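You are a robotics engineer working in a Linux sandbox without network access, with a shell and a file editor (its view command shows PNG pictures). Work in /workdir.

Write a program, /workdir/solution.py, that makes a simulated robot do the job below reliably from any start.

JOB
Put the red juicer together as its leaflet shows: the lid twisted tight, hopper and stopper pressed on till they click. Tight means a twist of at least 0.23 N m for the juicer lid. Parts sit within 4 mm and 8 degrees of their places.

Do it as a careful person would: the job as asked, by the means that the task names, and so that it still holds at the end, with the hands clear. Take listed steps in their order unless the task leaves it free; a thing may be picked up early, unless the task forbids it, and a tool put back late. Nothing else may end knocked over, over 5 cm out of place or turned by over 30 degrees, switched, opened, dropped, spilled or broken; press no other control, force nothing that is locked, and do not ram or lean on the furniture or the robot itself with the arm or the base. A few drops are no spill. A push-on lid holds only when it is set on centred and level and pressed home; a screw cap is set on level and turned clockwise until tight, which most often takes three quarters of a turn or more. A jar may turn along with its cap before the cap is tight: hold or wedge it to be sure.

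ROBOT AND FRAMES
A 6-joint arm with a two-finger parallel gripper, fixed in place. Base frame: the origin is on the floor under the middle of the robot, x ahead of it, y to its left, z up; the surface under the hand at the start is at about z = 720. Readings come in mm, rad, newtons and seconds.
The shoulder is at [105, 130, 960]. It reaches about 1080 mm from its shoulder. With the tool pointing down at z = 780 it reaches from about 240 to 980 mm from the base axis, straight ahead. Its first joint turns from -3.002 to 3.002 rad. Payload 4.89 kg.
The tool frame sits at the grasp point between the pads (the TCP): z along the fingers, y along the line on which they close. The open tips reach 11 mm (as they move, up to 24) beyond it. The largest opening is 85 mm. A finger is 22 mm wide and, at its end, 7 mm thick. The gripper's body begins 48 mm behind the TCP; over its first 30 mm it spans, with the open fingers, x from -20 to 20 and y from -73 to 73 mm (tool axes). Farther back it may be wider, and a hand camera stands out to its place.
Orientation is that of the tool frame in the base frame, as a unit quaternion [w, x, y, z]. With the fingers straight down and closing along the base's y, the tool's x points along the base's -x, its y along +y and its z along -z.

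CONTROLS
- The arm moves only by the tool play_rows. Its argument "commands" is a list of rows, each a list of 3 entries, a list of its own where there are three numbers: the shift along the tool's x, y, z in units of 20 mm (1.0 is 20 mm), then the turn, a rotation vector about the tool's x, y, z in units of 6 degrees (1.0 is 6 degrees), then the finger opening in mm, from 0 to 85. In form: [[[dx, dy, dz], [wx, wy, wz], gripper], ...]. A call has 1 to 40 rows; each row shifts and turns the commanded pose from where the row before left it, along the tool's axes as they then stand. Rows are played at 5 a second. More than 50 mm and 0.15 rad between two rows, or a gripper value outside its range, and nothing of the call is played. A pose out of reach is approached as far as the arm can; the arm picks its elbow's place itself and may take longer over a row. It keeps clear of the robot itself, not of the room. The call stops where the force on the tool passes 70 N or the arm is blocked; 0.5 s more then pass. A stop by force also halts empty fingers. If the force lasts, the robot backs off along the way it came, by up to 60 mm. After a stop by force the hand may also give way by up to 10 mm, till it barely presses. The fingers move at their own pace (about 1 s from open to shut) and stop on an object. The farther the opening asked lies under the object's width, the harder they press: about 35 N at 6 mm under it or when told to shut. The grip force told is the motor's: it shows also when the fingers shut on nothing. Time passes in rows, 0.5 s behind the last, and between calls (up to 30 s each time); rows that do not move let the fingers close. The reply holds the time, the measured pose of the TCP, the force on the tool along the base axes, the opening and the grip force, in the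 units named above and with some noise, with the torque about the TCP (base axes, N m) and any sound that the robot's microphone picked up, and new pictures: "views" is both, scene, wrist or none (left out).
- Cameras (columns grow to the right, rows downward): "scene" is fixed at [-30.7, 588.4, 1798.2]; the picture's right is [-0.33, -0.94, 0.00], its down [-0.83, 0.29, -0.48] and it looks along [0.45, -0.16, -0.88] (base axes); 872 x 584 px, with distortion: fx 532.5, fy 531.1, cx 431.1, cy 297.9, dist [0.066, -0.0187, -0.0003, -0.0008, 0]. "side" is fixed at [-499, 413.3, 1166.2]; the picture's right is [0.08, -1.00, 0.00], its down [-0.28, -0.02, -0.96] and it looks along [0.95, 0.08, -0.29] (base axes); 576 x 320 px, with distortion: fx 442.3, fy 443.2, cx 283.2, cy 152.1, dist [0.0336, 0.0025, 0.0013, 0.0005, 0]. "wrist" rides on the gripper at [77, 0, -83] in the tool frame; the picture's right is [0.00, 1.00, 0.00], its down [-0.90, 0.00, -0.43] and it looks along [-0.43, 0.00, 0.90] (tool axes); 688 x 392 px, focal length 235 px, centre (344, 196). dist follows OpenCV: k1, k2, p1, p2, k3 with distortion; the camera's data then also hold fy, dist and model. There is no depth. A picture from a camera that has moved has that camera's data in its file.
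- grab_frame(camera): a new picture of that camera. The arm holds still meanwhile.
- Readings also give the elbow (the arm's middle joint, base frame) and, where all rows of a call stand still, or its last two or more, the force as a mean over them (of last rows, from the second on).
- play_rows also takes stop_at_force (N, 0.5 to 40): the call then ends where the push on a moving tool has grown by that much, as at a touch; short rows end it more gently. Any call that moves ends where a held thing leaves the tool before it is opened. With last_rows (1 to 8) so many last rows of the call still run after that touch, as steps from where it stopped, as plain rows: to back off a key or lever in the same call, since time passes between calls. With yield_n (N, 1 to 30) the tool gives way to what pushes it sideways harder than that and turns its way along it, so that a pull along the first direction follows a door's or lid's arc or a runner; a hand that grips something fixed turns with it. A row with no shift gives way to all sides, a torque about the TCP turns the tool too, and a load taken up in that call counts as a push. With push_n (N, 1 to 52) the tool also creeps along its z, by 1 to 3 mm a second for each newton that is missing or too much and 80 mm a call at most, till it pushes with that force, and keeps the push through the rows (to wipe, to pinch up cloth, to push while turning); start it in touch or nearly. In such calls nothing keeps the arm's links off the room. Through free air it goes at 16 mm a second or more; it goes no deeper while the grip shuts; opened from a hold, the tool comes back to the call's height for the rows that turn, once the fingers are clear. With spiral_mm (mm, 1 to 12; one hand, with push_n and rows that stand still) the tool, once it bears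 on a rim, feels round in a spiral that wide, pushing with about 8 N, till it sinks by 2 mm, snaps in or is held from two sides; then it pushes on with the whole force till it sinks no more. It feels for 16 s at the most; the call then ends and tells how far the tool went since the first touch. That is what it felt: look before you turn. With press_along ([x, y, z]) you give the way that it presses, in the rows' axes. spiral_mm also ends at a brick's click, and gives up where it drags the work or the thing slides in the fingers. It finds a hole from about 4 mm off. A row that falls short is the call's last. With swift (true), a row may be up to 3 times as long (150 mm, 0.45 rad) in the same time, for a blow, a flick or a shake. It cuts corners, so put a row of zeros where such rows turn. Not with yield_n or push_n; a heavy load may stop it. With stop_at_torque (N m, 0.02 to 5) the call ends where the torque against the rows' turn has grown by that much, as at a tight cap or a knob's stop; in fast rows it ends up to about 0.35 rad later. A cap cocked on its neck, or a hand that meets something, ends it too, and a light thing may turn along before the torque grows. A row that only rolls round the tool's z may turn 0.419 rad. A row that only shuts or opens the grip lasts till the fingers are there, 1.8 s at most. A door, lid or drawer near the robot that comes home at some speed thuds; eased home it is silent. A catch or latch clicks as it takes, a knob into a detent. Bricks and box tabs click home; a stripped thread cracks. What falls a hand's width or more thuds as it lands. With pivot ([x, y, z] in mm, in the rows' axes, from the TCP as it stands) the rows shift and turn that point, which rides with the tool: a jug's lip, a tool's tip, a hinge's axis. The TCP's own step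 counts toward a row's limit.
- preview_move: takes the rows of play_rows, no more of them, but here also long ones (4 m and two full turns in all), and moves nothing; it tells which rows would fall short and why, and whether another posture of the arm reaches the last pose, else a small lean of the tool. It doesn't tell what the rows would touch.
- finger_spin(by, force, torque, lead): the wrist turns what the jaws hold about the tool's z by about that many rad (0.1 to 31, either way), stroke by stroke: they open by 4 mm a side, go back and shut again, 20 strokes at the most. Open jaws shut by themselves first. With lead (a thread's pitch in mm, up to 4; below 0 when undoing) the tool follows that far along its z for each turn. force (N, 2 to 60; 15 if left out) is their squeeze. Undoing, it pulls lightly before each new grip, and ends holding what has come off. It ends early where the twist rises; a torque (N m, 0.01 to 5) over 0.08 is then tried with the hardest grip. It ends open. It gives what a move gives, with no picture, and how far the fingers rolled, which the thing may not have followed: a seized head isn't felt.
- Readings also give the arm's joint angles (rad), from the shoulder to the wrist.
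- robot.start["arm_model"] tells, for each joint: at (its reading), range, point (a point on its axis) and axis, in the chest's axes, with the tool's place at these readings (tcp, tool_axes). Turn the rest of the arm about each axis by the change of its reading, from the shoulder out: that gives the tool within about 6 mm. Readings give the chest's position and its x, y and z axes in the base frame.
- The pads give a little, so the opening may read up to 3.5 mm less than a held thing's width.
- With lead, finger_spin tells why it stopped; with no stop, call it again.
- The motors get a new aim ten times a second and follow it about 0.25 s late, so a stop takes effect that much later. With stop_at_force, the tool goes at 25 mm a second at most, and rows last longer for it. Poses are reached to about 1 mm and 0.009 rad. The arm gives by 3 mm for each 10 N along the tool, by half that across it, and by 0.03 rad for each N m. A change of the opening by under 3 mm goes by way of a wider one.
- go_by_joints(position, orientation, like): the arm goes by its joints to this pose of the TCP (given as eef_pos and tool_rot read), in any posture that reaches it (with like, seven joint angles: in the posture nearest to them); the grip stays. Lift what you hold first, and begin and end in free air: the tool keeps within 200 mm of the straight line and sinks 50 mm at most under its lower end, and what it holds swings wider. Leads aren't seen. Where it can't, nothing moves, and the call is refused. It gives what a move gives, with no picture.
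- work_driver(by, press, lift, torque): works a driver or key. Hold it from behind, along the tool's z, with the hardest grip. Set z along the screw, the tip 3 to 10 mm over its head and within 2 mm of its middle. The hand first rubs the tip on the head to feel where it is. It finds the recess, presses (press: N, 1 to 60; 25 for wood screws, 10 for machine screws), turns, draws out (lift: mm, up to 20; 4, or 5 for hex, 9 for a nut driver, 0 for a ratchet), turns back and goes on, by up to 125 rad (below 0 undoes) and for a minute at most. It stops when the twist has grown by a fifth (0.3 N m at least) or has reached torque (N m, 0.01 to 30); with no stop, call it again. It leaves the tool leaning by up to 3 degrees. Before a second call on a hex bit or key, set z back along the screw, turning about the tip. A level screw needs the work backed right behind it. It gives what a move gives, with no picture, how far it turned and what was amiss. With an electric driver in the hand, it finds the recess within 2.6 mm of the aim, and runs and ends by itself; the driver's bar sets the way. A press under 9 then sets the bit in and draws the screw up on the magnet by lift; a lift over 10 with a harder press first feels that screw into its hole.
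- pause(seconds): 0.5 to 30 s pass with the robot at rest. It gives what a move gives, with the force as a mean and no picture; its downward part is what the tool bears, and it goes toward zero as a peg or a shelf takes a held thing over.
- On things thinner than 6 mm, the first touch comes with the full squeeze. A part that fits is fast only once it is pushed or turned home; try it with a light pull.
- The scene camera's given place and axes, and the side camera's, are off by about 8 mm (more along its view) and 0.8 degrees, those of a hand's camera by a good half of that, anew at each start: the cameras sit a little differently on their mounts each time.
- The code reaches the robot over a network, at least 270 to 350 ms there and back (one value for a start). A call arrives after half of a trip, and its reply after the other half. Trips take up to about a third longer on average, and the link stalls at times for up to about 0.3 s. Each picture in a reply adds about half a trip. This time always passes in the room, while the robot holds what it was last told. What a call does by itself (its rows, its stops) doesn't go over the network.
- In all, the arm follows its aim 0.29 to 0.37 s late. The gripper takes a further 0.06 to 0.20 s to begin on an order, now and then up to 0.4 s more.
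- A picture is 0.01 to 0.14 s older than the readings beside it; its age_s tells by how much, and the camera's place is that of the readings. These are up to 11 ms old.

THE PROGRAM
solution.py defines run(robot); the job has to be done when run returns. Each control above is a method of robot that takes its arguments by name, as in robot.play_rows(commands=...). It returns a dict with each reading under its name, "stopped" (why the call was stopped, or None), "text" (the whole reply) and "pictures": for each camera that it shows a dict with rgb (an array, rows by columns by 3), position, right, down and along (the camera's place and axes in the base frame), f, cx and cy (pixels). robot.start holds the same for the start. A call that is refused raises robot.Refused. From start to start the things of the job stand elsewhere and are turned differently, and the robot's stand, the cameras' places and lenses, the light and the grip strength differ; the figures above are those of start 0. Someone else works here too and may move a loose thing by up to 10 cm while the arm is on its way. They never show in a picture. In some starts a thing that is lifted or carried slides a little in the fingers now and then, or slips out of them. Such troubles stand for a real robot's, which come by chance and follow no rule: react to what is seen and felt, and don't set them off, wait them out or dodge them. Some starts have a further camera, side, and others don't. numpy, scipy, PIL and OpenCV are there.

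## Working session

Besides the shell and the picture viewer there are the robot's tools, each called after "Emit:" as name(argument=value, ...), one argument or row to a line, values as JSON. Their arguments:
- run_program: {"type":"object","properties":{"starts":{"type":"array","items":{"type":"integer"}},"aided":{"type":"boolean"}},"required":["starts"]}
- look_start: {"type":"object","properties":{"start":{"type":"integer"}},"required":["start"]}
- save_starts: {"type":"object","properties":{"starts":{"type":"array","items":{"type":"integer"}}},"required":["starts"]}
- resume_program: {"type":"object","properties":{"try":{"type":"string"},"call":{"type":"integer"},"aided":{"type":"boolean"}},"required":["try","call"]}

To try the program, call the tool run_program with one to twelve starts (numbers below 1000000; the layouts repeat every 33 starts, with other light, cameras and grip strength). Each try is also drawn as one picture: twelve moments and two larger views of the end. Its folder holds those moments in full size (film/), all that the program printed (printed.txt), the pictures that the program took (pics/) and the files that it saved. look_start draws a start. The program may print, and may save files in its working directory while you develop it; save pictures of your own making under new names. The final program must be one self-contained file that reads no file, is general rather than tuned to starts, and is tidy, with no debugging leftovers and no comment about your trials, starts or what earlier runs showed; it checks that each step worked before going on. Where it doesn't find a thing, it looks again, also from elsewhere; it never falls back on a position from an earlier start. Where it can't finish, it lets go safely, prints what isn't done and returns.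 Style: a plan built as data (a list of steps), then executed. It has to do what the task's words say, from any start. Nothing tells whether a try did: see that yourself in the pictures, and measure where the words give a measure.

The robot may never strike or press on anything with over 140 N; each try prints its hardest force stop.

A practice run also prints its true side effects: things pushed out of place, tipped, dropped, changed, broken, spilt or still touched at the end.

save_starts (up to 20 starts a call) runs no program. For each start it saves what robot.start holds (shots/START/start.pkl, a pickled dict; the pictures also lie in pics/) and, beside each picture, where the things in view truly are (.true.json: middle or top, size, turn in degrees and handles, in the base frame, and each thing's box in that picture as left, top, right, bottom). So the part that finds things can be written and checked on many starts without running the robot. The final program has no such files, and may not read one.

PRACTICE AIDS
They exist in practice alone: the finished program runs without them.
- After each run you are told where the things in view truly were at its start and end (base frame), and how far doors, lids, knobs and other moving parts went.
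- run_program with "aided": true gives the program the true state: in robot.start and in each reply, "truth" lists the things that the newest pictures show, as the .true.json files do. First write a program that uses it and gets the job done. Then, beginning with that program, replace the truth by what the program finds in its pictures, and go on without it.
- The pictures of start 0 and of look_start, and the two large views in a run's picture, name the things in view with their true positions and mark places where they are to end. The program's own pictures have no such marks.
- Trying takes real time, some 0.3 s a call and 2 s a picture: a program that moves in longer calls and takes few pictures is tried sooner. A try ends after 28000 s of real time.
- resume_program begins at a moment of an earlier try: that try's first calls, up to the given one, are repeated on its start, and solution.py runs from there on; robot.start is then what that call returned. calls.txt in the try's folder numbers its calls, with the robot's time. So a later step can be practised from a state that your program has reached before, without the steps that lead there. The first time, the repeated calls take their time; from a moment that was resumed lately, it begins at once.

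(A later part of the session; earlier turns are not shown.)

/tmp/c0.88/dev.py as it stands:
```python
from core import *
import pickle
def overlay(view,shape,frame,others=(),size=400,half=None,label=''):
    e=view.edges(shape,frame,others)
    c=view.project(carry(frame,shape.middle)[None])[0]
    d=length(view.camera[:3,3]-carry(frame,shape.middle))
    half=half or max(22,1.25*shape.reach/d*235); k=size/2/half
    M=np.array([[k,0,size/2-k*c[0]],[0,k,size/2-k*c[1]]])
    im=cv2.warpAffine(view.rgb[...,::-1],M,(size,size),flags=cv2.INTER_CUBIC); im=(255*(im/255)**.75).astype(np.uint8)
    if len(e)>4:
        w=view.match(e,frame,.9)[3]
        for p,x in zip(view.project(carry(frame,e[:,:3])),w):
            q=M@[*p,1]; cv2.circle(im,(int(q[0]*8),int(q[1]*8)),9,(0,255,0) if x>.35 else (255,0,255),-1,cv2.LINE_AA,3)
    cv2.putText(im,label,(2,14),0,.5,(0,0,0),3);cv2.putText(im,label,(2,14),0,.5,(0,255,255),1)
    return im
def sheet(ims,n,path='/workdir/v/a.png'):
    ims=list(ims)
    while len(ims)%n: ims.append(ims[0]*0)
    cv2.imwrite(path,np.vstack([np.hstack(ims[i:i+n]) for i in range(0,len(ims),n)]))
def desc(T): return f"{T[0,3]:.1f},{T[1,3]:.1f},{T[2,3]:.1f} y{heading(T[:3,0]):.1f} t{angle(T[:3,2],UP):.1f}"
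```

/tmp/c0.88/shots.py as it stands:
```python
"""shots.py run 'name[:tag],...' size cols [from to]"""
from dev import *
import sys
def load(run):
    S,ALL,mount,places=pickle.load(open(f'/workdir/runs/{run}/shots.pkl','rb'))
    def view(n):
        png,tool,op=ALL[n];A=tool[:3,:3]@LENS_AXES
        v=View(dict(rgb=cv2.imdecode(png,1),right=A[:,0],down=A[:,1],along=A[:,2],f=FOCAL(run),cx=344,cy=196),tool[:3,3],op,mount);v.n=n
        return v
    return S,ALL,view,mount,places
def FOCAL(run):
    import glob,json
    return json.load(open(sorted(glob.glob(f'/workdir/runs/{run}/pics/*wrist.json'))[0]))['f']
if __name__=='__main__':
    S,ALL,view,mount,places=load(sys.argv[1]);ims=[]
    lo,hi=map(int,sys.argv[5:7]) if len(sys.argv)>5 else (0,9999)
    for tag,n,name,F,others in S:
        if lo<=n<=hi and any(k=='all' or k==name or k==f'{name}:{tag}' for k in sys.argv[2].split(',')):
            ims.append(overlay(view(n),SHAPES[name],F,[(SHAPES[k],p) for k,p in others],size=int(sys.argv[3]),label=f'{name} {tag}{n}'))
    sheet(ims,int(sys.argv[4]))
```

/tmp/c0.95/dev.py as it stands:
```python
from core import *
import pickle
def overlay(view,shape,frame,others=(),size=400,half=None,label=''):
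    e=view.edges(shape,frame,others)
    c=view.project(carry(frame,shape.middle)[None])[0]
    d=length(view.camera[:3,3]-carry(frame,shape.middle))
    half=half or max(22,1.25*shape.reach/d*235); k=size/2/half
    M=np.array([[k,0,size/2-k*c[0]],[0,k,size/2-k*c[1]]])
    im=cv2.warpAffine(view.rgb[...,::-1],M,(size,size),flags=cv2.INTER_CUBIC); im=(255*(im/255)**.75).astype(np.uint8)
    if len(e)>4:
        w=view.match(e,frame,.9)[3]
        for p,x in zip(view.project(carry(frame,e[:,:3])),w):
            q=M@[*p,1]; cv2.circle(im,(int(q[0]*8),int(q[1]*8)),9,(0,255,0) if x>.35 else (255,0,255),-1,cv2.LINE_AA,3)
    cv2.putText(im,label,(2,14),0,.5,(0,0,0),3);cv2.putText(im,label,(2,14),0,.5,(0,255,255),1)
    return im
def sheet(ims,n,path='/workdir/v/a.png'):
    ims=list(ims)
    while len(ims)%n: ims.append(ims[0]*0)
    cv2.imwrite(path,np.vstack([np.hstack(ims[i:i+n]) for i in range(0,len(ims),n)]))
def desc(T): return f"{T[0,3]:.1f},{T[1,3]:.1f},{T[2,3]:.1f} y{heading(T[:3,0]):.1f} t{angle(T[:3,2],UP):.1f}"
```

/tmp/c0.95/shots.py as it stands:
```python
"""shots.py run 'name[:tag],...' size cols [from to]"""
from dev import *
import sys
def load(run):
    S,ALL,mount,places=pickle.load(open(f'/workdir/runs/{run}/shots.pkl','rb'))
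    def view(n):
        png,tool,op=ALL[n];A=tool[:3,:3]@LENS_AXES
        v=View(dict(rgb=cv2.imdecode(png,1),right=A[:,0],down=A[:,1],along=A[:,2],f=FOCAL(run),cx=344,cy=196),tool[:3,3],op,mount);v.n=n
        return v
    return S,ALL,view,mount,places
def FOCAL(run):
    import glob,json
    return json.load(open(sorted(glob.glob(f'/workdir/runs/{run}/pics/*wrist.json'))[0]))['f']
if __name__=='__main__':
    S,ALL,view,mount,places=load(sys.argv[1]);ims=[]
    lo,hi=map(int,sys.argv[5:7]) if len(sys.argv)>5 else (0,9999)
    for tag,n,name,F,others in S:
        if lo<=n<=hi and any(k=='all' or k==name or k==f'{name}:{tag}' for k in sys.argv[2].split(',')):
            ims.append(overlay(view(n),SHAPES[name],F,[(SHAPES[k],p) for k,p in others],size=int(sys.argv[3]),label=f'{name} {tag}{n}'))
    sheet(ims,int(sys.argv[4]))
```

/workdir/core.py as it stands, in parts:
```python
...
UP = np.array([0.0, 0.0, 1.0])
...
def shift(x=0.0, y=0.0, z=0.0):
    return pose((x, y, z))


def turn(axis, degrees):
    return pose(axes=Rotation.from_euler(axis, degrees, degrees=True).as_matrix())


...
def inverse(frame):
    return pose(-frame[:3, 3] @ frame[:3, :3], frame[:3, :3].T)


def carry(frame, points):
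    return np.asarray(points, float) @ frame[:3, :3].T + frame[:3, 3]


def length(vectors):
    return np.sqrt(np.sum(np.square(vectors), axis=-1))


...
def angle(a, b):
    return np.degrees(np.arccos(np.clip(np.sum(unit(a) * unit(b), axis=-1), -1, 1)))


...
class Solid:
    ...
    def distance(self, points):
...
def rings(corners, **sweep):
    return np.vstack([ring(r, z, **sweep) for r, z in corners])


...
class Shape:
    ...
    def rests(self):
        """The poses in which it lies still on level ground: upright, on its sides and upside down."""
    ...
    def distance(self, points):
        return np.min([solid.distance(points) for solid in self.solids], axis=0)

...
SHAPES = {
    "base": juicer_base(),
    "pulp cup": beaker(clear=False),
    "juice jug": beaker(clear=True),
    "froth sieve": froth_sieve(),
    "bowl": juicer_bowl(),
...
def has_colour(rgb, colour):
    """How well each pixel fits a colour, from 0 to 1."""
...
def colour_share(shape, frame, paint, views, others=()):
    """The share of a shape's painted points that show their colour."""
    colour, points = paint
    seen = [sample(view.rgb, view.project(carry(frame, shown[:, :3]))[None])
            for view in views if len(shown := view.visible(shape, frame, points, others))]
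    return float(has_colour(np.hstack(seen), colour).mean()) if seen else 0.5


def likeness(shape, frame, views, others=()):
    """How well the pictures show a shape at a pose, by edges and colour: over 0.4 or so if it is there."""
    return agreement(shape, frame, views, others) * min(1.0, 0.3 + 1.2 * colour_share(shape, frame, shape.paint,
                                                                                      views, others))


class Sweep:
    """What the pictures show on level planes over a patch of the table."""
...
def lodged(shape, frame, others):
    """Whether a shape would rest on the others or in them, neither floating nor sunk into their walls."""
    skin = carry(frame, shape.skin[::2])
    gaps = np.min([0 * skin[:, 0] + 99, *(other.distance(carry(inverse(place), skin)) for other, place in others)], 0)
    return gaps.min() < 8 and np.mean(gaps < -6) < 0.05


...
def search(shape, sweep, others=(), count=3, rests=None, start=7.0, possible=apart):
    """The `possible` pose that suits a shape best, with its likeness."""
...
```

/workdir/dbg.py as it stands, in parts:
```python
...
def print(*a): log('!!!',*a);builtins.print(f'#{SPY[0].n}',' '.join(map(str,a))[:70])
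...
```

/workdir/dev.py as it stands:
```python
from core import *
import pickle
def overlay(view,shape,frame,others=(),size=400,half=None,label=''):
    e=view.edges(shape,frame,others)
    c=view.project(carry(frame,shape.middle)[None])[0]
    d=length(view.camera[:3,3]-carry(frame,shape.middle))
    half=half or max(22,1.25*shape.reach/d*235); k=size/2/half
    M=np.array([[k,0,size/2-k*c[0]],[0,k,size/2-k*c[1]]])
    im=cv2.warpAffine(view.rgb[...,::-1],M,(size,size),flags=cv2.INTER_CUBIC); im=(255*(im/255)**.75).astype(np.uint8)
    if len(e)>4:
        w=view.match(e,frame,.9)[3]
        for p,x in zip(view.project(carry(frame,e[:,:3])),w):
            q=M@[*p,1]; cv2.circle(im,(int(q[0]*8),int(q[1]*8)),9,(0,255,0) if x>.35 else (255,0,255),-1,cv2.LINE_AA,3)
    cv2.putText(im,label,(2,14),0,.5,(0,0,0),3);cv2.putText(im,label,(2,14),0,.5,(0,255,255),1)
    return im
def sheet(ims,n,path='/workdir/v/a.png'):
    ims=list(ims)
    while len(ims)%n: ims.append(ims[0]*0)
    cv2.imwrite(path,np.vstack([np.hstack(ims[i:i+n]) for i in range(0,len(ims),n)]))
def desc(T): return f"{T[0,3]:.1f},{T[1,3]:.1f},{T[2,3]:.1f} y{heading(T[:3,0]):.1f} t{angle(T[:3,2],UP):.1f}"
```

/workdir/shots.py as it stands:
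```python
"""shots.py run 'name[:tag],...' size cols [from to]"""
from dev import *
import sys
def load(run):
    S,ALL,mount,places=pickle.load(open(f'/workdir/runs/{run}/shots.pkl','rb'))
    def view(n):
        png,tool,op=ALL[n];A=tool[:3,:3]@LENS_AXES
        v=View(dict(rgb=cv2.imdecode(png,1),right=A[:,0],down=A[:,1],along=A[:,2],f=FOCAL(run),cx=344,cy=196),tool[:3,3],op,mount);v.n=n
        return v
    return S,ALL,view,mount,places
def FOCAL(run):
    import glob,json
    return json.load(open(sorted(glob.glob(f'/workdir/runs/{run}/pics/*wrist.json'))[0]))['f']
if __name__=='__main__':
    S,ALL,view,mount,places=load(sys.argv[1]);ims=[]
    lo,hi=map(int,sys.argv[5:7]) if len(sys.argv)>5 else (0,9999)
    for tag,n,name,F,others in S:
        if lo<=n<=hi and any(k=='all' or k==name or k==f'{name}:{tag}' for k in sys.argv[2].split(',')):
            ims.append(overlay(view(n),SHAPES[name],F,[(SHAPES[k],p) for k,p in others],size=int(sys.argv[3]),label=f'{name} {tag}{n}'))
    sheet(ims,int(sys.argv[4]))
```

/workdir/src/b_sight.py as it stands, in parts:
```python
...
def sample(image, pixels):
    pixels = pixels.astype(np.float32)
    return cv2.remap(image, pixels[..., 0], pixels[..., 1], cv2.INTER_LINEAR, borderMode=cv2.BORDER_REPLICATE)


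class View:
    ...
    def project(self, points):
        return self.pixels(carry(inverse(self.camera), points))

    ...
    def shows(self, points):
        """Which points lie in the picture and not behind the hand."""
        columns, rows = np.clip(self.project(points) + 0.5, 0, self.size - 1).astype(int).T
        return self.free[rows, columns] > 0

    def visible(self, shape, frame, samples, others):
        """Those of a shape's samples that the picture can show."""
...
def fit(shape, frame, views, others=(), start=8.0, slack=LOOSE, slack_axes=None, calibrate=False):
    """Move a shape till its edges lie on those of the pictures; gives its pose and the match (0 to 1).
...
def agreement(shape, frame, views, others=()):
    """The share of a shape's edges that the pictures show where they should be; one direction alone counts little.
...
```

View /workdir/v/a.png

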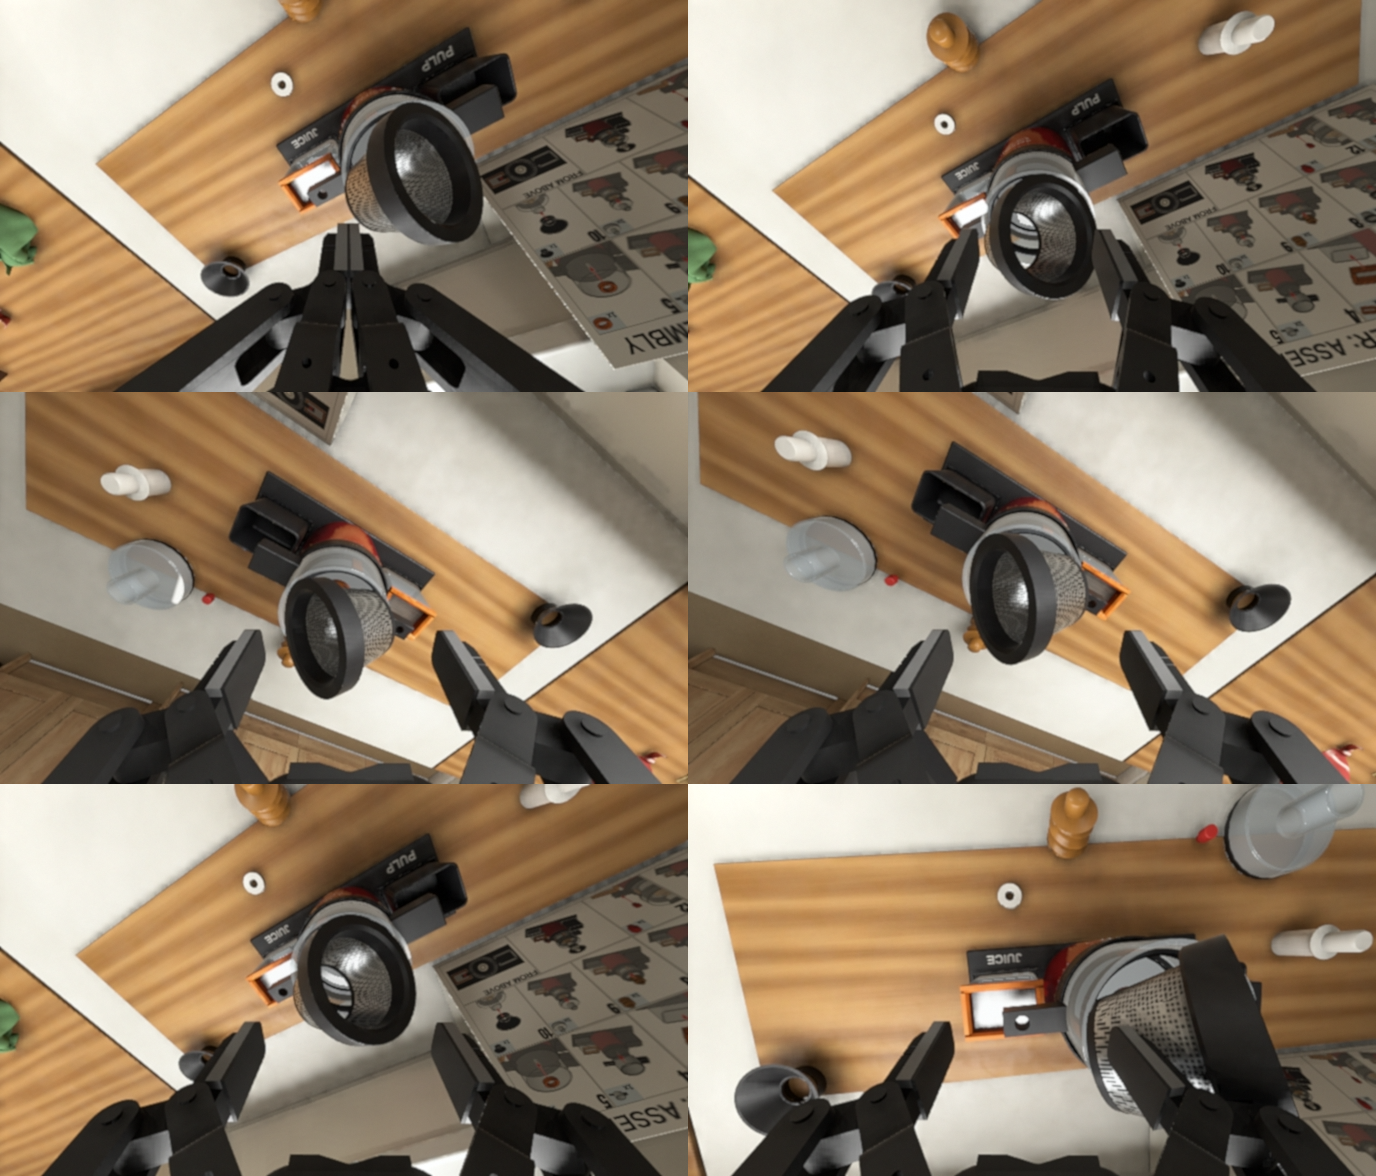

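```bash
cd /workdir; free -m; nproc; cat /sys/fs/cgroup/memory.max /sys/fs/cgroup/memory.peak /sys/fs/cgroup/memory.events 2>/dev/null; dmesg 2>/dev/null | tail -5; ulimit -a | egrep 'mem|cpu'; ls -la --time-style=full-iso runs/020_start*/log.txt | cut -c30-; ls -la --time-style=full-iso runs/020_start100/pics | tail -4;  ls -la --time-style=full-iso runs/020_start100/pics | head -6
```

```text
               total        used        free      shared  buff/cache   available
Mem:            3987         391        3319          13         539        3596
Swap:              0           0           0
2
max locked memory           (kbytes, -l) 8192
max memory size             (kbytes, -m) unlimited
cpu time                   (seconds, -t) unlimited
virtual memory              (kbytes, -v) unlimited
2 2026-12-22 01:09:53.533195993 +0000 runs/020_start100/log.txt
7 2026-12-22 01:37:47.353120823 +0000 runs/020_start109/log.txt
9 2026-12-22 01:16:08.785179141 +0000 runs/020_start110/log.txt
8 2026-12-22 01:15:13.301181632 +0000 runs/020_start111/log.txt
4 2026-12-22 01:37:18.661579628 +0000 runs/020_start112/log.txt
3 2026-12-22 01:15:29.457180907 +0000 runs/020_start113/log.txt
9 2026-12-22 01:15:20.241181321 +0000 runs/020_start114/log.txt
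9 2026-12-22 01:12:00.318042047 +0000 runs/020_start115/log.txt
6 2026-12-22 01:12:02.597613318 +0000 runs/020_start116/log.txt
4 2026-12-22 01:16:57.221176965 +0000 runs/020_start117/log.txt
7 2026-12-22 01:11:39.841191218 +0000 runs/020_start118/log.txt
5 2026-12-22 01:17:53.677174430 +0000 runs/020_start119/log.txt
-rw-r--r-- 1 agent agent    195 1970-01-01 00:00:00.000000000 +0000 130_wrist.json
-rw-r--r-- 1 agent agent 348532 1970-01-01 00:00:00.000000000 +0000 130_wrist.png
-rw-r--r-- 1 agent agent    200 1970-01-01 00:00:00.000000000 +0000 131_wrist.json
-rw-r--r-- 1 agent agent 361083 1970-01-01 00:00:00.000000000 +0000 131_wrist.png
total 32940
drwxr-xr-x 2 agent agent  12288 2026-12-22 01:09:53.428185031 +0000 .
drwxr-xr-x 4 agent agent   4096 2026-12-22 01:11:12.133192463 +0000 ..
-rw-r--r-- 1 agent agent    274 1970-01-01 00:00:00.000000000 +0000 000_scene.json
-rw-r--r-- 1 agent agent 671880 1970-01-01 00:00:00.000000000 +0000 000_scene.png
-rw-r--r-- 1 agent agent    274 1970-01-01 00:00:00.000000000 +0000 000_side.json
```

```bash
cd /workdir; awk '/===== auger/{f=1} f' runs/020_start109/log.txt | head -80 | cut -c1-200 | grep -v 'play[0-9]*P  \[.*95[0-9]\.[0-9]\]'; grep -B8 -A8 'no clear way' runs/020_start117/log.txt | cut -c1-200
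```

```text
===== auger
  #142 play14P  [474.2,299.0,825.0]F[0.2,-0.2,-0.8] w85.3
  #143 play15P  [474.4,293.3,824.2]F[0.1,0.0,0.3] w85.3
measure auger 471.2,296.2,720.8 y-45 t0.9 0.03
search_round auger [472. 297. 755.] 180 True 420.8,316.7,721.2 y0 t0.9
  #144 play3P  [423.9,314.4,825.4]F[0.0,0.7,-0.5] w85.3
  #145 play15P  [422.9,319.5,825.0]F[0.3,-0.5,-0.6] w85.3
measure auger 420.9,316.5,721.3 y0 t0.0 0.64
pick auger w26 pitch0 roll-5
  #146 play12P  [421.3,316.2,846.6]F[-0.3,0.4,-0.4] w44.1
measure auger 420.9,316.6,721.4 y0 t0.0 0.66
  #147 play1 stop6 [420.9,315.9,806.6]F[0.2,-0.7,0.4] w44.1
  #148 play2P stop6 [421.1,315.8,799.3]F[-0.1,0.6,0.3] w44.1
  #149 play4  [419.8,316.2,798.9]F[-0.4,0.0,-0.6] w25.0
  #150 play3P  [420.5,317.0,834.4]F[0.1,-0.8,-0.3] w17.5
!!! the auger has slipped out
  #151 play1 stop12 [420.5,317.0,834.4]F[0.1,0.1,0.1] w0.2 stopped in row 1: the held thing left the tool
  #152 play6P  [364.9,288.4,1021.1]F[0.3,-0.4,-0.3] w85.3
  #153 play17P  [471.5,281.3,1020.7]F[0.6,-0.6,0.0] w85.3
search_round auger [421. 317. 728.] 320 False None
  #154 play2P  [441.5,306.6,1020.3]F[0.6,-0.5,-0.5] w85.3
  #155 play17P  [402.1,306.1,1021.3]F[0.4,-0.9,0.0] w85.3
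search_aloft auger [421. 317. 728.] False None
===== auger
  #164 play17P  [433.5,270.4,858.6]F[0.3,1.2,0.3] w85.3
  #165 play15P  [419.2,265.6,857.7]F[-0.1,-0.6,0.7] w85.3
search_round auger [430. 264. 749.] 200 False None
  #166 play16P  [827.1,-125.2,857.6]F[0.0,-0.9,0.1] w85.3
  #167 play15P  [843.7,-127.7,857.8]F[0.2,-0.2,-0.1] w85.3
search_round auger [ 835. -133.  755.] 200 False None
  #168 play3P  [882.5,-84.0,857.5]F[1.1,-0.5,0.6] w85.3
  #169 play15P  [866.7,-82.9,857.4]F[0.3,0.2,0.0] w85.3
search_round auger [874. -90. 757.] 200 False None
survey (320, 4, 2) auger None
  #178 play6P  [658.4,422.8,988.7]F[0.4,0.5,-0.1] w85.3
  #179 play6P  [535.4,548.0,986.2]F[0.0,0.1,0.1] w85.3
  #185 play6P  [735.2,531.2,961.4]F[0.3,0.4,0.0] w85.3
  #188 play15P  [436.1,272.2,856.2]F[0.8,0.6,0.4] w85.3
  #189 play15P  [421.9,265.5,856.5]F[-0.2,0.8,0.3] w85.3
search_round auger [430. 264. 750.] 200 False None
  #190 play21P  [366.7,985.4,858.2]F[0.7,0.1,0.4] w85.3
  #191 play39P  [390.4,991.8,856.1]F[0.8,0.1,-0.2] w85.3
search_round auger [ 404. 1055.  760.] 200 False None
  #192 play19P  [410.8,284.6,855.5]F[0.6,-0.6,0.2] w85.3
  #193 play15P  [396.3,281.4,856.3]F[0.4,0.7,-0.5] w85.3
search_round auger [401. 288. 754.] 200 False None
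survey (250, 6, 3) auger None
!!! the auger is nowhere to be seen
  #194 play1 stop12 [394.9,280.7,900.3]F[-0.5,0.0,0.5] w85.3
===== auger
  #200 play8P  [749.0,487.3,961.1]F[-0.2,-0.8,-0.2] w85.3
pick pusher w26 pitch45 roll54
  #224 play28P  [726.1,481.8,850.5]F[-0.1,-0.4,-0.3] w44.3
measure pusher 695.0,514.1,728.5 y-45 t0.0 0.72
  #225 play1 stop6 [706.3,502.3,821.7]F[0.4,0.4,-0.3] w44.3
  #226 play2P stop6 [703.0,508.0,814.0]F[0.1,0.2,-0.1] w44.3
  #227 play4  [703.0,507.9,814.0]F[0.1,-0.3,-0.2] w25.3
  #228 play3P  [702.2,510.6,848.5]F[0.5,-0.3,-0.7] w25.3
inhand [0.6,-1.4,-0.2]r[-1.0,-0.6,0.3] at 694.1,516.8,762.5 y-45 t1.0 0.64
!!! there is no clear way for the hand
  #229 play2P  [702.0,510.5,858.0]F[-0.5,-0.1,-1.9] w25.3
inhand [0.5,-1.4,-0.5]r[-1.2,-0.6,0.3] at 693.9,516.7,771.7 y-45 t1.2 0.64
  #230 play28P  [243.1,574.2,832.8]F[0.1,-0.2,-0.1] w25.3
inhand [1.0,-1.4,-1.1]r[-1.2,-1.0,0.3] at 233.5,574.5,745.9 y0 t0.5 0.56
lower 233.9,574.1,728.0 y0 t0.0 drop 0.0
  #231 play2 stop6 [246.2,574.1,819.2]F[-0.5,0.9,-0.4] w25.3
  #232 play2 stop6 [243.8,573.3,820.1]F[0.0,0.0,-1.2] w25.3
  #233 play2P stop5 [245.0,573.3,813.9]F[0.0,0.1,0.0] w25.3 stopped in row 2: FORCE
```

```bash
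cd /workdir; cat > t34.py <<'E'
import shots,sys
from dev import *
S,ALL,view,mount,places=shots.load('020_start109')
sh=SHAPES['auger'];ims=[]
others=[(SHAPES[k],p) for k,p in places.items()]
print([np.round(r[:3,3],1).tolist()+[round(float(angle(r[:3,2],UP)),1)] for r in sh.rests()])
for ns in ((164,165),(188,189)):
    w=[view(n) for n in ns]
    f,s=search(sh,Sweep(w,shift(430,264,724),(170,170)),others);print(ns,desc(f),s,agreement(sh,f,w),colour_share(sh,f,sh.paint,w))
    for v in w: ims.append(overlay(v,sh,f,size=450))
for n in (146,144):
    ims.append(overlay(view(n),sh,shift(420.9,316.6,721.4),size=450))
sheet(ims,3)
E
python3 t34.py
```

```text
[[0.0, 0.0, 0.0, 0.0], [0.0, 0.0, 50.7, 127.5], [0.0, 0.0, 28.3, 90.0], [0.0, 0.0, 68.0, 180.0]]
(164, 165) 403.4,285.3,750.0 y-37.5 t89.8 0.2340817442331408 0.5816090554842823 0.1311294138431549
(188, 189) 403.4,285.2,749.1 y-37.5 t89.7 0.2490912744401563 0.6097395055310243 0.1368568241596222
```

View /workdir/v/a.png

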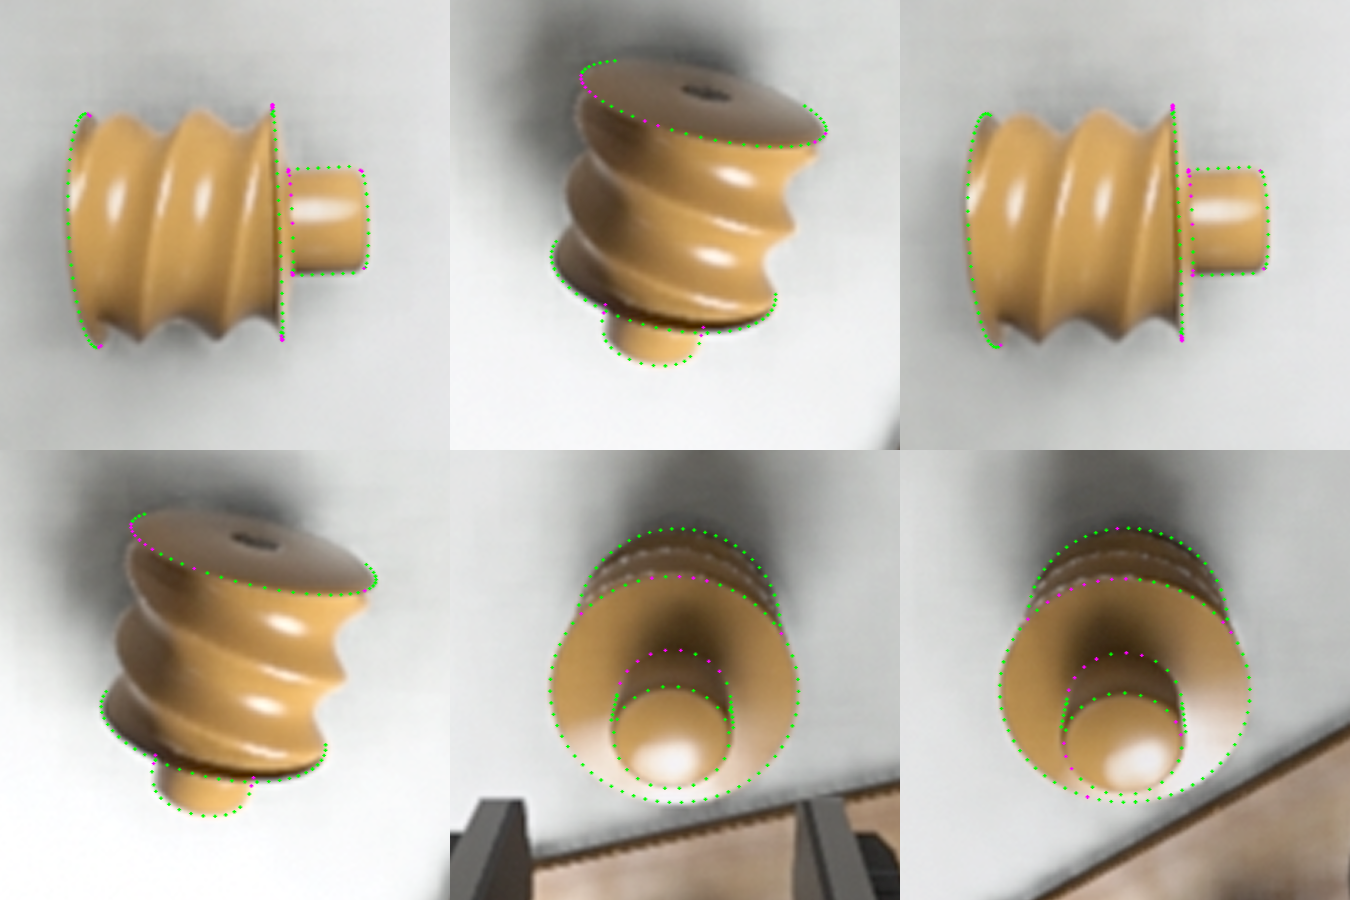

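```bash
cd /workdir; cat > t35.py <<'E'
import shots,sys,glob
from dev import *
P={'auger':rings([(6,68),(21,48.5),(13.1,58),(28.6,14),(28.6,32)],step=9)}
res={}
for path in sorted(glob.glob('runs/01[3-9]_*/shots.pkl')+glob.glob('runs/020_*/shots.pkl')):
    run=path.split('/')[1];S,ALL,view,mount,places=shots.load(run);cnt={}
    for tag,n,name,F,others in S:
        if tag!='m' or cnt.get(name,0)>=2 : continue
        v=view(n);sh=SHAPES[name]
        if agreement(sh,F,[v])<.42: continue
        cnt[name]=cnt.get(name,0)+1
        pts=v.visible(sh,F,P.get(name,sh.paint[1]),())
        if len(pts)<4: continue
        rgb=sample(v.rgb,v.project(carry(F,pts[:,:3]))[None])
        hsv=cv2.cvtColor(rgb.astype(np.float32)/255,cv2.COLOR_RGB2HSV)[0];hsv[:,0]=(hsv[:,0]+180)%360-180
        res.setdefault(name,[]).append((run,has_colour(rgb,sh.paint[0]).mean(),*np.median(hsv,0)))
        if name=='auger':
            b=carry(places['base'],[(x,y,0) for x in range(-300,301,20) for y in (-150,-110)]);b=b[v.shows(b)]
            if len(b)>5:
                rgb=sample(v.rgb,v.project(b)[None]);hsv=cv2.cvtColor(rgb.astype(np.float32)/255,cv2.COLOR_RGB2HSV)[0]
                res.setdefault('board',[]).append((run,has_colour(rgb,'amber').mean(),*np.median(hsv,0)))
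for k,r in res.items():
    a=np.array([x[1:] for x in r]);print(k,len(r),'share',np.percentile(a[:,0],[0,3,10,50]).round(2),'h',np.percentile(a[:,1],[0,50,100]).round(0),'s',np.percentile(a[:,2],[0,5,50,95,100]).round(2),'v',np.percentile(a[:,3],[0,5,50,95,100]).round(2))
E
python3 t35.py
```

```text
hub seal 158 share [0.14 0.57 0.73 0.89] h [20. 26. 32.] s [0.53 0.64 0.83 0.89 0.92] v [0.34 0.5  0.77 0.98 1.  ]
pulp cup 158 share [0.28 0.62 0.74 0.89] h [-144.   16.   40.] s [0.06 0.07 0.18 0.49 0.67] v [0.02 0.03 0.09 0.18 0.35]
juice jug 158 share [0.42 0.67 0.85 0.98] h [-157.   32.  160.] s [0.02 0.04 0.17 0.36 0.49] v [0.34 0.46 0.59 0.76 0.91]
froth sieve 158 share [0.33 0.52 0.82 1.  ] h [20. 28. 38.] s [0.27 0.58 0.76 0.86 0.89] v [0.55 0.73 0.91 1.   1.  ]
bowl 158 share [0.   0.75 0.76 1.  ] h [-160.   33.   80.] s [0.03 0.04 0.17 0.36 0.39] v [0.07 0.09 0.13 0.22 0.61]
wiper frame 156 share [0.6  0.83 0.93 1.  ] h [-157.   30.  150.] s [0.01 0.02 0.05 0.17 0.2 ] v [0.16 0.2  0.26 0.38 0.47]
strainer 156 share [0.57 0.62 0.66 0.82] h [  0.  30. 110.] s [0.04 0.1  0.25 0.46 0.54] v [0.1  0.13 0.19 0.26 0.31]
auger 154 share [0.33 0.38 0.47 0.7 ] h [27. 31. 34.] s [0.52 0.56 0.66 0.72 0.76] v [0.33 0.42 0.54 0.7  0.82]
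board 144 share [0.   0.   0.01 0.2 ] h [  1.  29. 275.] s [0.05 0.22 0.49 0.63 0.77] v [0.15 0.35 0.51 0.7  0.96]
lid 150 share [0.95 1.   1.   1.  ] h [-165.   32.  166.] s [0.01 0.02 0.08 0.18 0.2 ] v [0.36 0.44 0.61 0.79 0.94]
hopper 150 share [0.74 0.81 0.84 0.94] h [-150.   19.  120.] s [0.02 0.03 0.08 0.2  0.25] v [0.08 0.11 0.15 0.21 0.27]
pusher 152 share [0.55 0.71 0.81 0.97] h [-164.   37.  174.] s [0.   0.01 0.08 0.25 0.33] v [0.35 0.45 0.81 1.   1.  ]
stopper 152 share [0.67 0.77 0.86 0.95] h [-2.  3.  5.] s [0.51 0.53 0.77 0.83 0.86] v [0.27 0.4  0.69 0.95 1.  ]
```

```bash
cd /workdir; cat > t36.py <<'E'
import shots,sys,time
from dev import *
S,ALL,view,mount,places=shots.load('020_start112')
sh=SHAPES['strainer'];name='strainer'
P={k:p for k,p in places.items() if k!=name}
point=np.array([578,468,728.]);floor=728
others=[(SHAPES[k],p) for k,p in P.items() if length(p[:2,3]-point[:2])<SHAPES[k].radius+90]
top=max(carry(p,o.skin)[:,2].max()-floor for o,p in others);print(top)
vs=[view(n) for n in (113,114,115,116)]
best=[]
for yaw in range(0,360,30):
  for z in (900,920,940):
    g=shift(575,470,z+35)@turn('z',yaw)@turn('y',40)@shift(*-sh.middle)
    f,s=fit(sh,g,vs,others,14);best.append((s,yaw,z,f))
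s,yaw,z,f=max(best,key=lambda x:x[0]);print(s,desc(f),carry(f,sh.middle),carry(f,sh.skin)[:,2].min()-floor,lodged(sh,f,others),likeness(sh,f,vs[2:],others))
skin=carry(f,sh.skin);gaps=np.min([o.distance(carry(inverse(p),skin)) for o,p in others],0);print(gaps.min(),np.mean(gaps<-6))
sheet([overlay(v,sh,f,others,size=400) for v in vs],4)
pickle.dump(f,open('/tmp/f.pkl','wb'))
E
python3 t36.py
```

```text
203.22051158392014
0.5026956448073641 605.9,454.5,923.8 y149.5 t53.4 [578.94417497 467.99246383 946.16885178] 168.23017391917654 True 0.5004218482894665
-1.5 0.0
```

View /workdir/v/a.png

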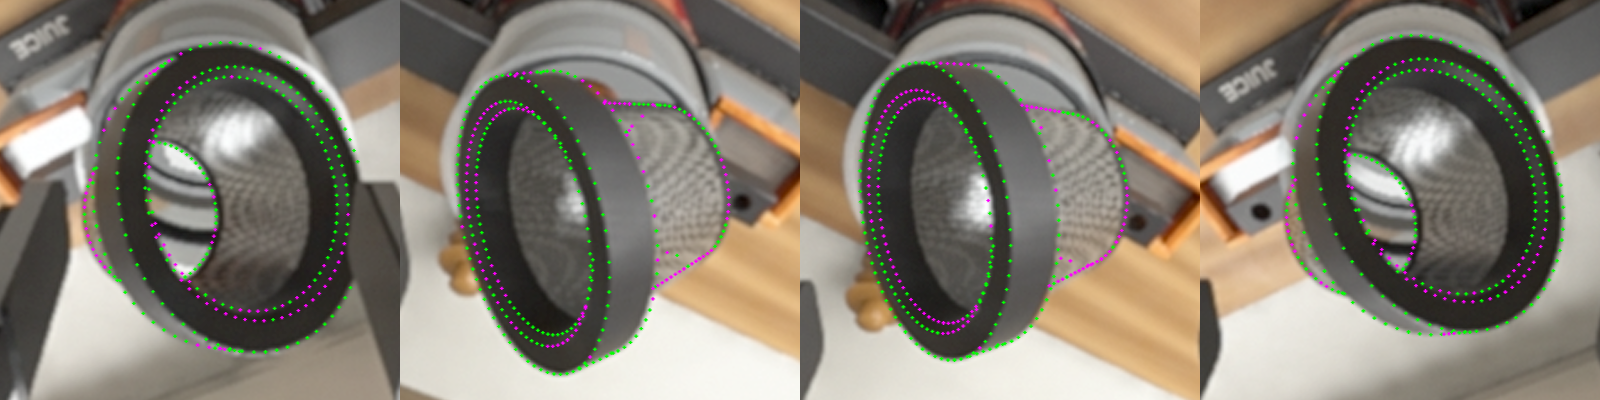

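```bash
cd /workdir; (timeout 570 python3 t24.py 0 > /tmp/old0.txt & timeout 570 python3 t24.py 1 > /tmp/old1.txt; wait); cat /tmp/old0.txt /tmp/old1.txt | cut -c1-150
```

```text
012_start10 juice jug 320 [60, 61] | 685.0,334.4,824.4 y180 t168.5 | 684.9,334.4,824.4 y179.4 t168.5 0.63 8s
012_start2 pusher 200 [18, 19] | 669.2,575.0,735.3 y36 t84.9 | 669.2,575.0,735.3 y36.0 t85.0 0.48 2s
012_start25 pusher 200 [24, 25] | 261.9,486.9,727.4 y-162 t85.9 | 261.8,486.9,727.5 y-162.0 t85.8 0.45 1s
014_start11 pusher 200 [16, 17] | 743.4,523.9,737.5 y50 t86.1 | 743.4,523.9,737.5 y54.9 t86.1 0.51 1s
014_start25 pusher 200 [16, 17] | 261.6,486.6,738.2 y-162 t85.8 | 261.6,486.6,738.2 y-162.0 t85.8 0.45 1s
014_start5 pusher 200 [18, 19] | 451.6,366.1,737.7 y-144 t86.0 | 451.6,366.1,737.7 y-144.5 t86.0 0.51 1s
015_start59 pulp cup 320 [27, 28] | 525.5,311.1,776.9 y143 t90.1 | 525.5,311.1,776.8 y143.0 t90.0 0.62 4s
016_start67 stopper 200 [237, 238] | None | 612.8,259.4,737.9 y-46.7 t90.5 0.41 1s
016_start67 stopper 200 [276, 277] | 600.6,269.0,722.6 y0 t3.6 | 612.8,259.2,737.3 y-46.8 t91.1 0.43 1s
016_start67 stopper 300 [280, 281] | 601.8,269.4,721.4 y-0 t5.6 | 600.7,269.4,722.6 y-0.0 t4.5 0.36 2s
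016_start67 stopper 300 [284, 285] | None | 613.7,259.7,736.7 y-36.1 t90.7 0.41 2s
016_start68 pusher 200 [16, 17] | 671.3,575.2,735.7 y30 t81.5 | 671.3,575.3,736.2 y36.0 t81.3 0.37 1s
016_start71 hopper 320 [194, 195] | 843.1,380.9,750.5 y90 t60.5 | 843.1,380.9,750.5 y90.0 t60.5 0.55 4s
016_start98 pusher 200 [18, 19] | 747.7,644.1,739.3 y45 t87.4 | 747.7,644.1,739.6 y32.6 t87.3 0.51 1s
017_start79 auger 320 [138, 139] | 367.5,275.9,771.3 y-18 t128.2 | 367.5,275.9,771.3 y-17.9 t128.2 0.59 3s
017_start80 pusher 320 [214, 215] | 361.9,435.9,744.9 y-18 t85.2 | 361.9,435.8,745.0 y-17.9 t85.2 0.58 3s
018_start85 pulp cup 320 [25, 26] | 523.1,412.9,756.9 y91 t84.9 | 523.2,412.7,756.9 y86.1 t85.2 0.52 4s
018_start89 pusher 200 [16, 17] | 690.2,640.2,738.2 y45 t88.2 | 689.9,640.2,739.4 y62.0 t88.3 0.5 1s
018_start96 stopper 180 [202, 203] | 423.5,466.9,737.6 y57 t90.0 | 423.5,466.9,737.6 y57.2 t90.0 0.44 2s
019_start101 pusher 200 [16, 17] | 670.7,574.4,735.1 y29 t83.0 | 670.8,574.4,735.9 y36.1 t83.1 0.41 2s
012_start11 pusher 200 [16, 17] | 743.0,523.6,742.8 y50 t85.0 | 743.0,523.6,742.8 y53.9 t85.0 0.5 2s
012_start23 pusher 200 [16, 17] | 691.0,640.5,736.0 y41 t85.8 | 691.0,640.4,735.9 y54.5 t85.6 0.45 2s
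012_start5 pusher 200 [22, 23] | 451.9,366.0,733.6 y-144 t85.9 | 451.8,366.0,733.6 y-144.3 t85.9 0.47 1s
014_start23 pusher 200 [16, 17] | 690.9,639.9,737.0 y40 t84.5 | 690.9,639.9,737.0 y36.6 t84.4 0.44 2s
014_start32 pusher 200 [18, 19] | 748.3,644.5,738.2 y45 t86.1 | 748.3,644.5,738.2 y55.1 t86.1 0.48 3s
015_start53 pusher 200 [16, 17] | 358.7,507.4,738.2 y159 t86.4 | 358.6,507.4,738.5 y-124.8 t86.4 0.52 1s
015_start65 pusher 200 [16, 17] | 748.5,644.7,737.4 y10 t85.6 | 748.5,644.7,737.4 y35.6 t85.6 0.51 1s
016_start67 stopper 200 [261, 262] | None | 612.9,259.8,737.7 y143.1 t89.9 0.42 1s
016_start67 stopper 180 [278, 279] | None | 613.6,259.7,737.9 y-36.9 t90.9 0.47 1s
016_start67 stopper 180 [282, 283] | None | 613.6,259.7,737.5 y-37.0 t90.2 0.48 1s
016_start67 stopper 200 [304, 305] | None | 612.7,259.5,737.8 y-46.4 t90.6 0.44 1s
016_start71 pusher 200 [16, 17] | 452.7,364.9,737.3 y-134 t86.5 | 452.7,365.0,737.5 y-144.8 t86.7 0.43 1s
016_start86 pusher 200 [16, 17] | 358.9,507.9,737.4 y-136 t86.5 | 358.8,507.9,737.9 y-124.5 t86.6 0.49 1s
017_start77 pusher 200 [16, 17] | 743.1,523.8,738.7 y43 t87.7 | 743.1,523.9,739.5 y58.2 t87.8 0.53 1s
017_start79 auger 180 [154, 155] | 602.7,162.4,760.7 y42 t106.0 | 602.7,162.4,760.7 y42.3 t106.0 0.57 1s
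017_start83 juice jug 320 [40, 41] | 740.7,310.9,753.9 y-133 t89.3 | 740.7,310.9,753.9 y-132.6 t89.3 0.57 5s
018_start85 pulp cup 300 [35, 36] | 419.5,631.2,814.0 y-42 t170.6 | 419.4,630.8,814.6 y-42.3 t171.3 0.51 8s
018_start91 pusher 200 [16, 17] | 262.2,487.9,737.9 y-144 t88.0 | 261.8,487.8,738.0 y-162.1 t86.9 0.47 1sTraceback (most recent call last):
  File "/workdir/t24.py", line 19, in <module>
    prev=[x for x in S if x[1]<=ns[-1]] or S[:1];x=prev[-1];others=[(SHAPES[k],q) for k,q in x[4]+[(x[2],x[3])] if k!=name]
                                                   ~~~~^^^^
IndexError: list index out of range
```

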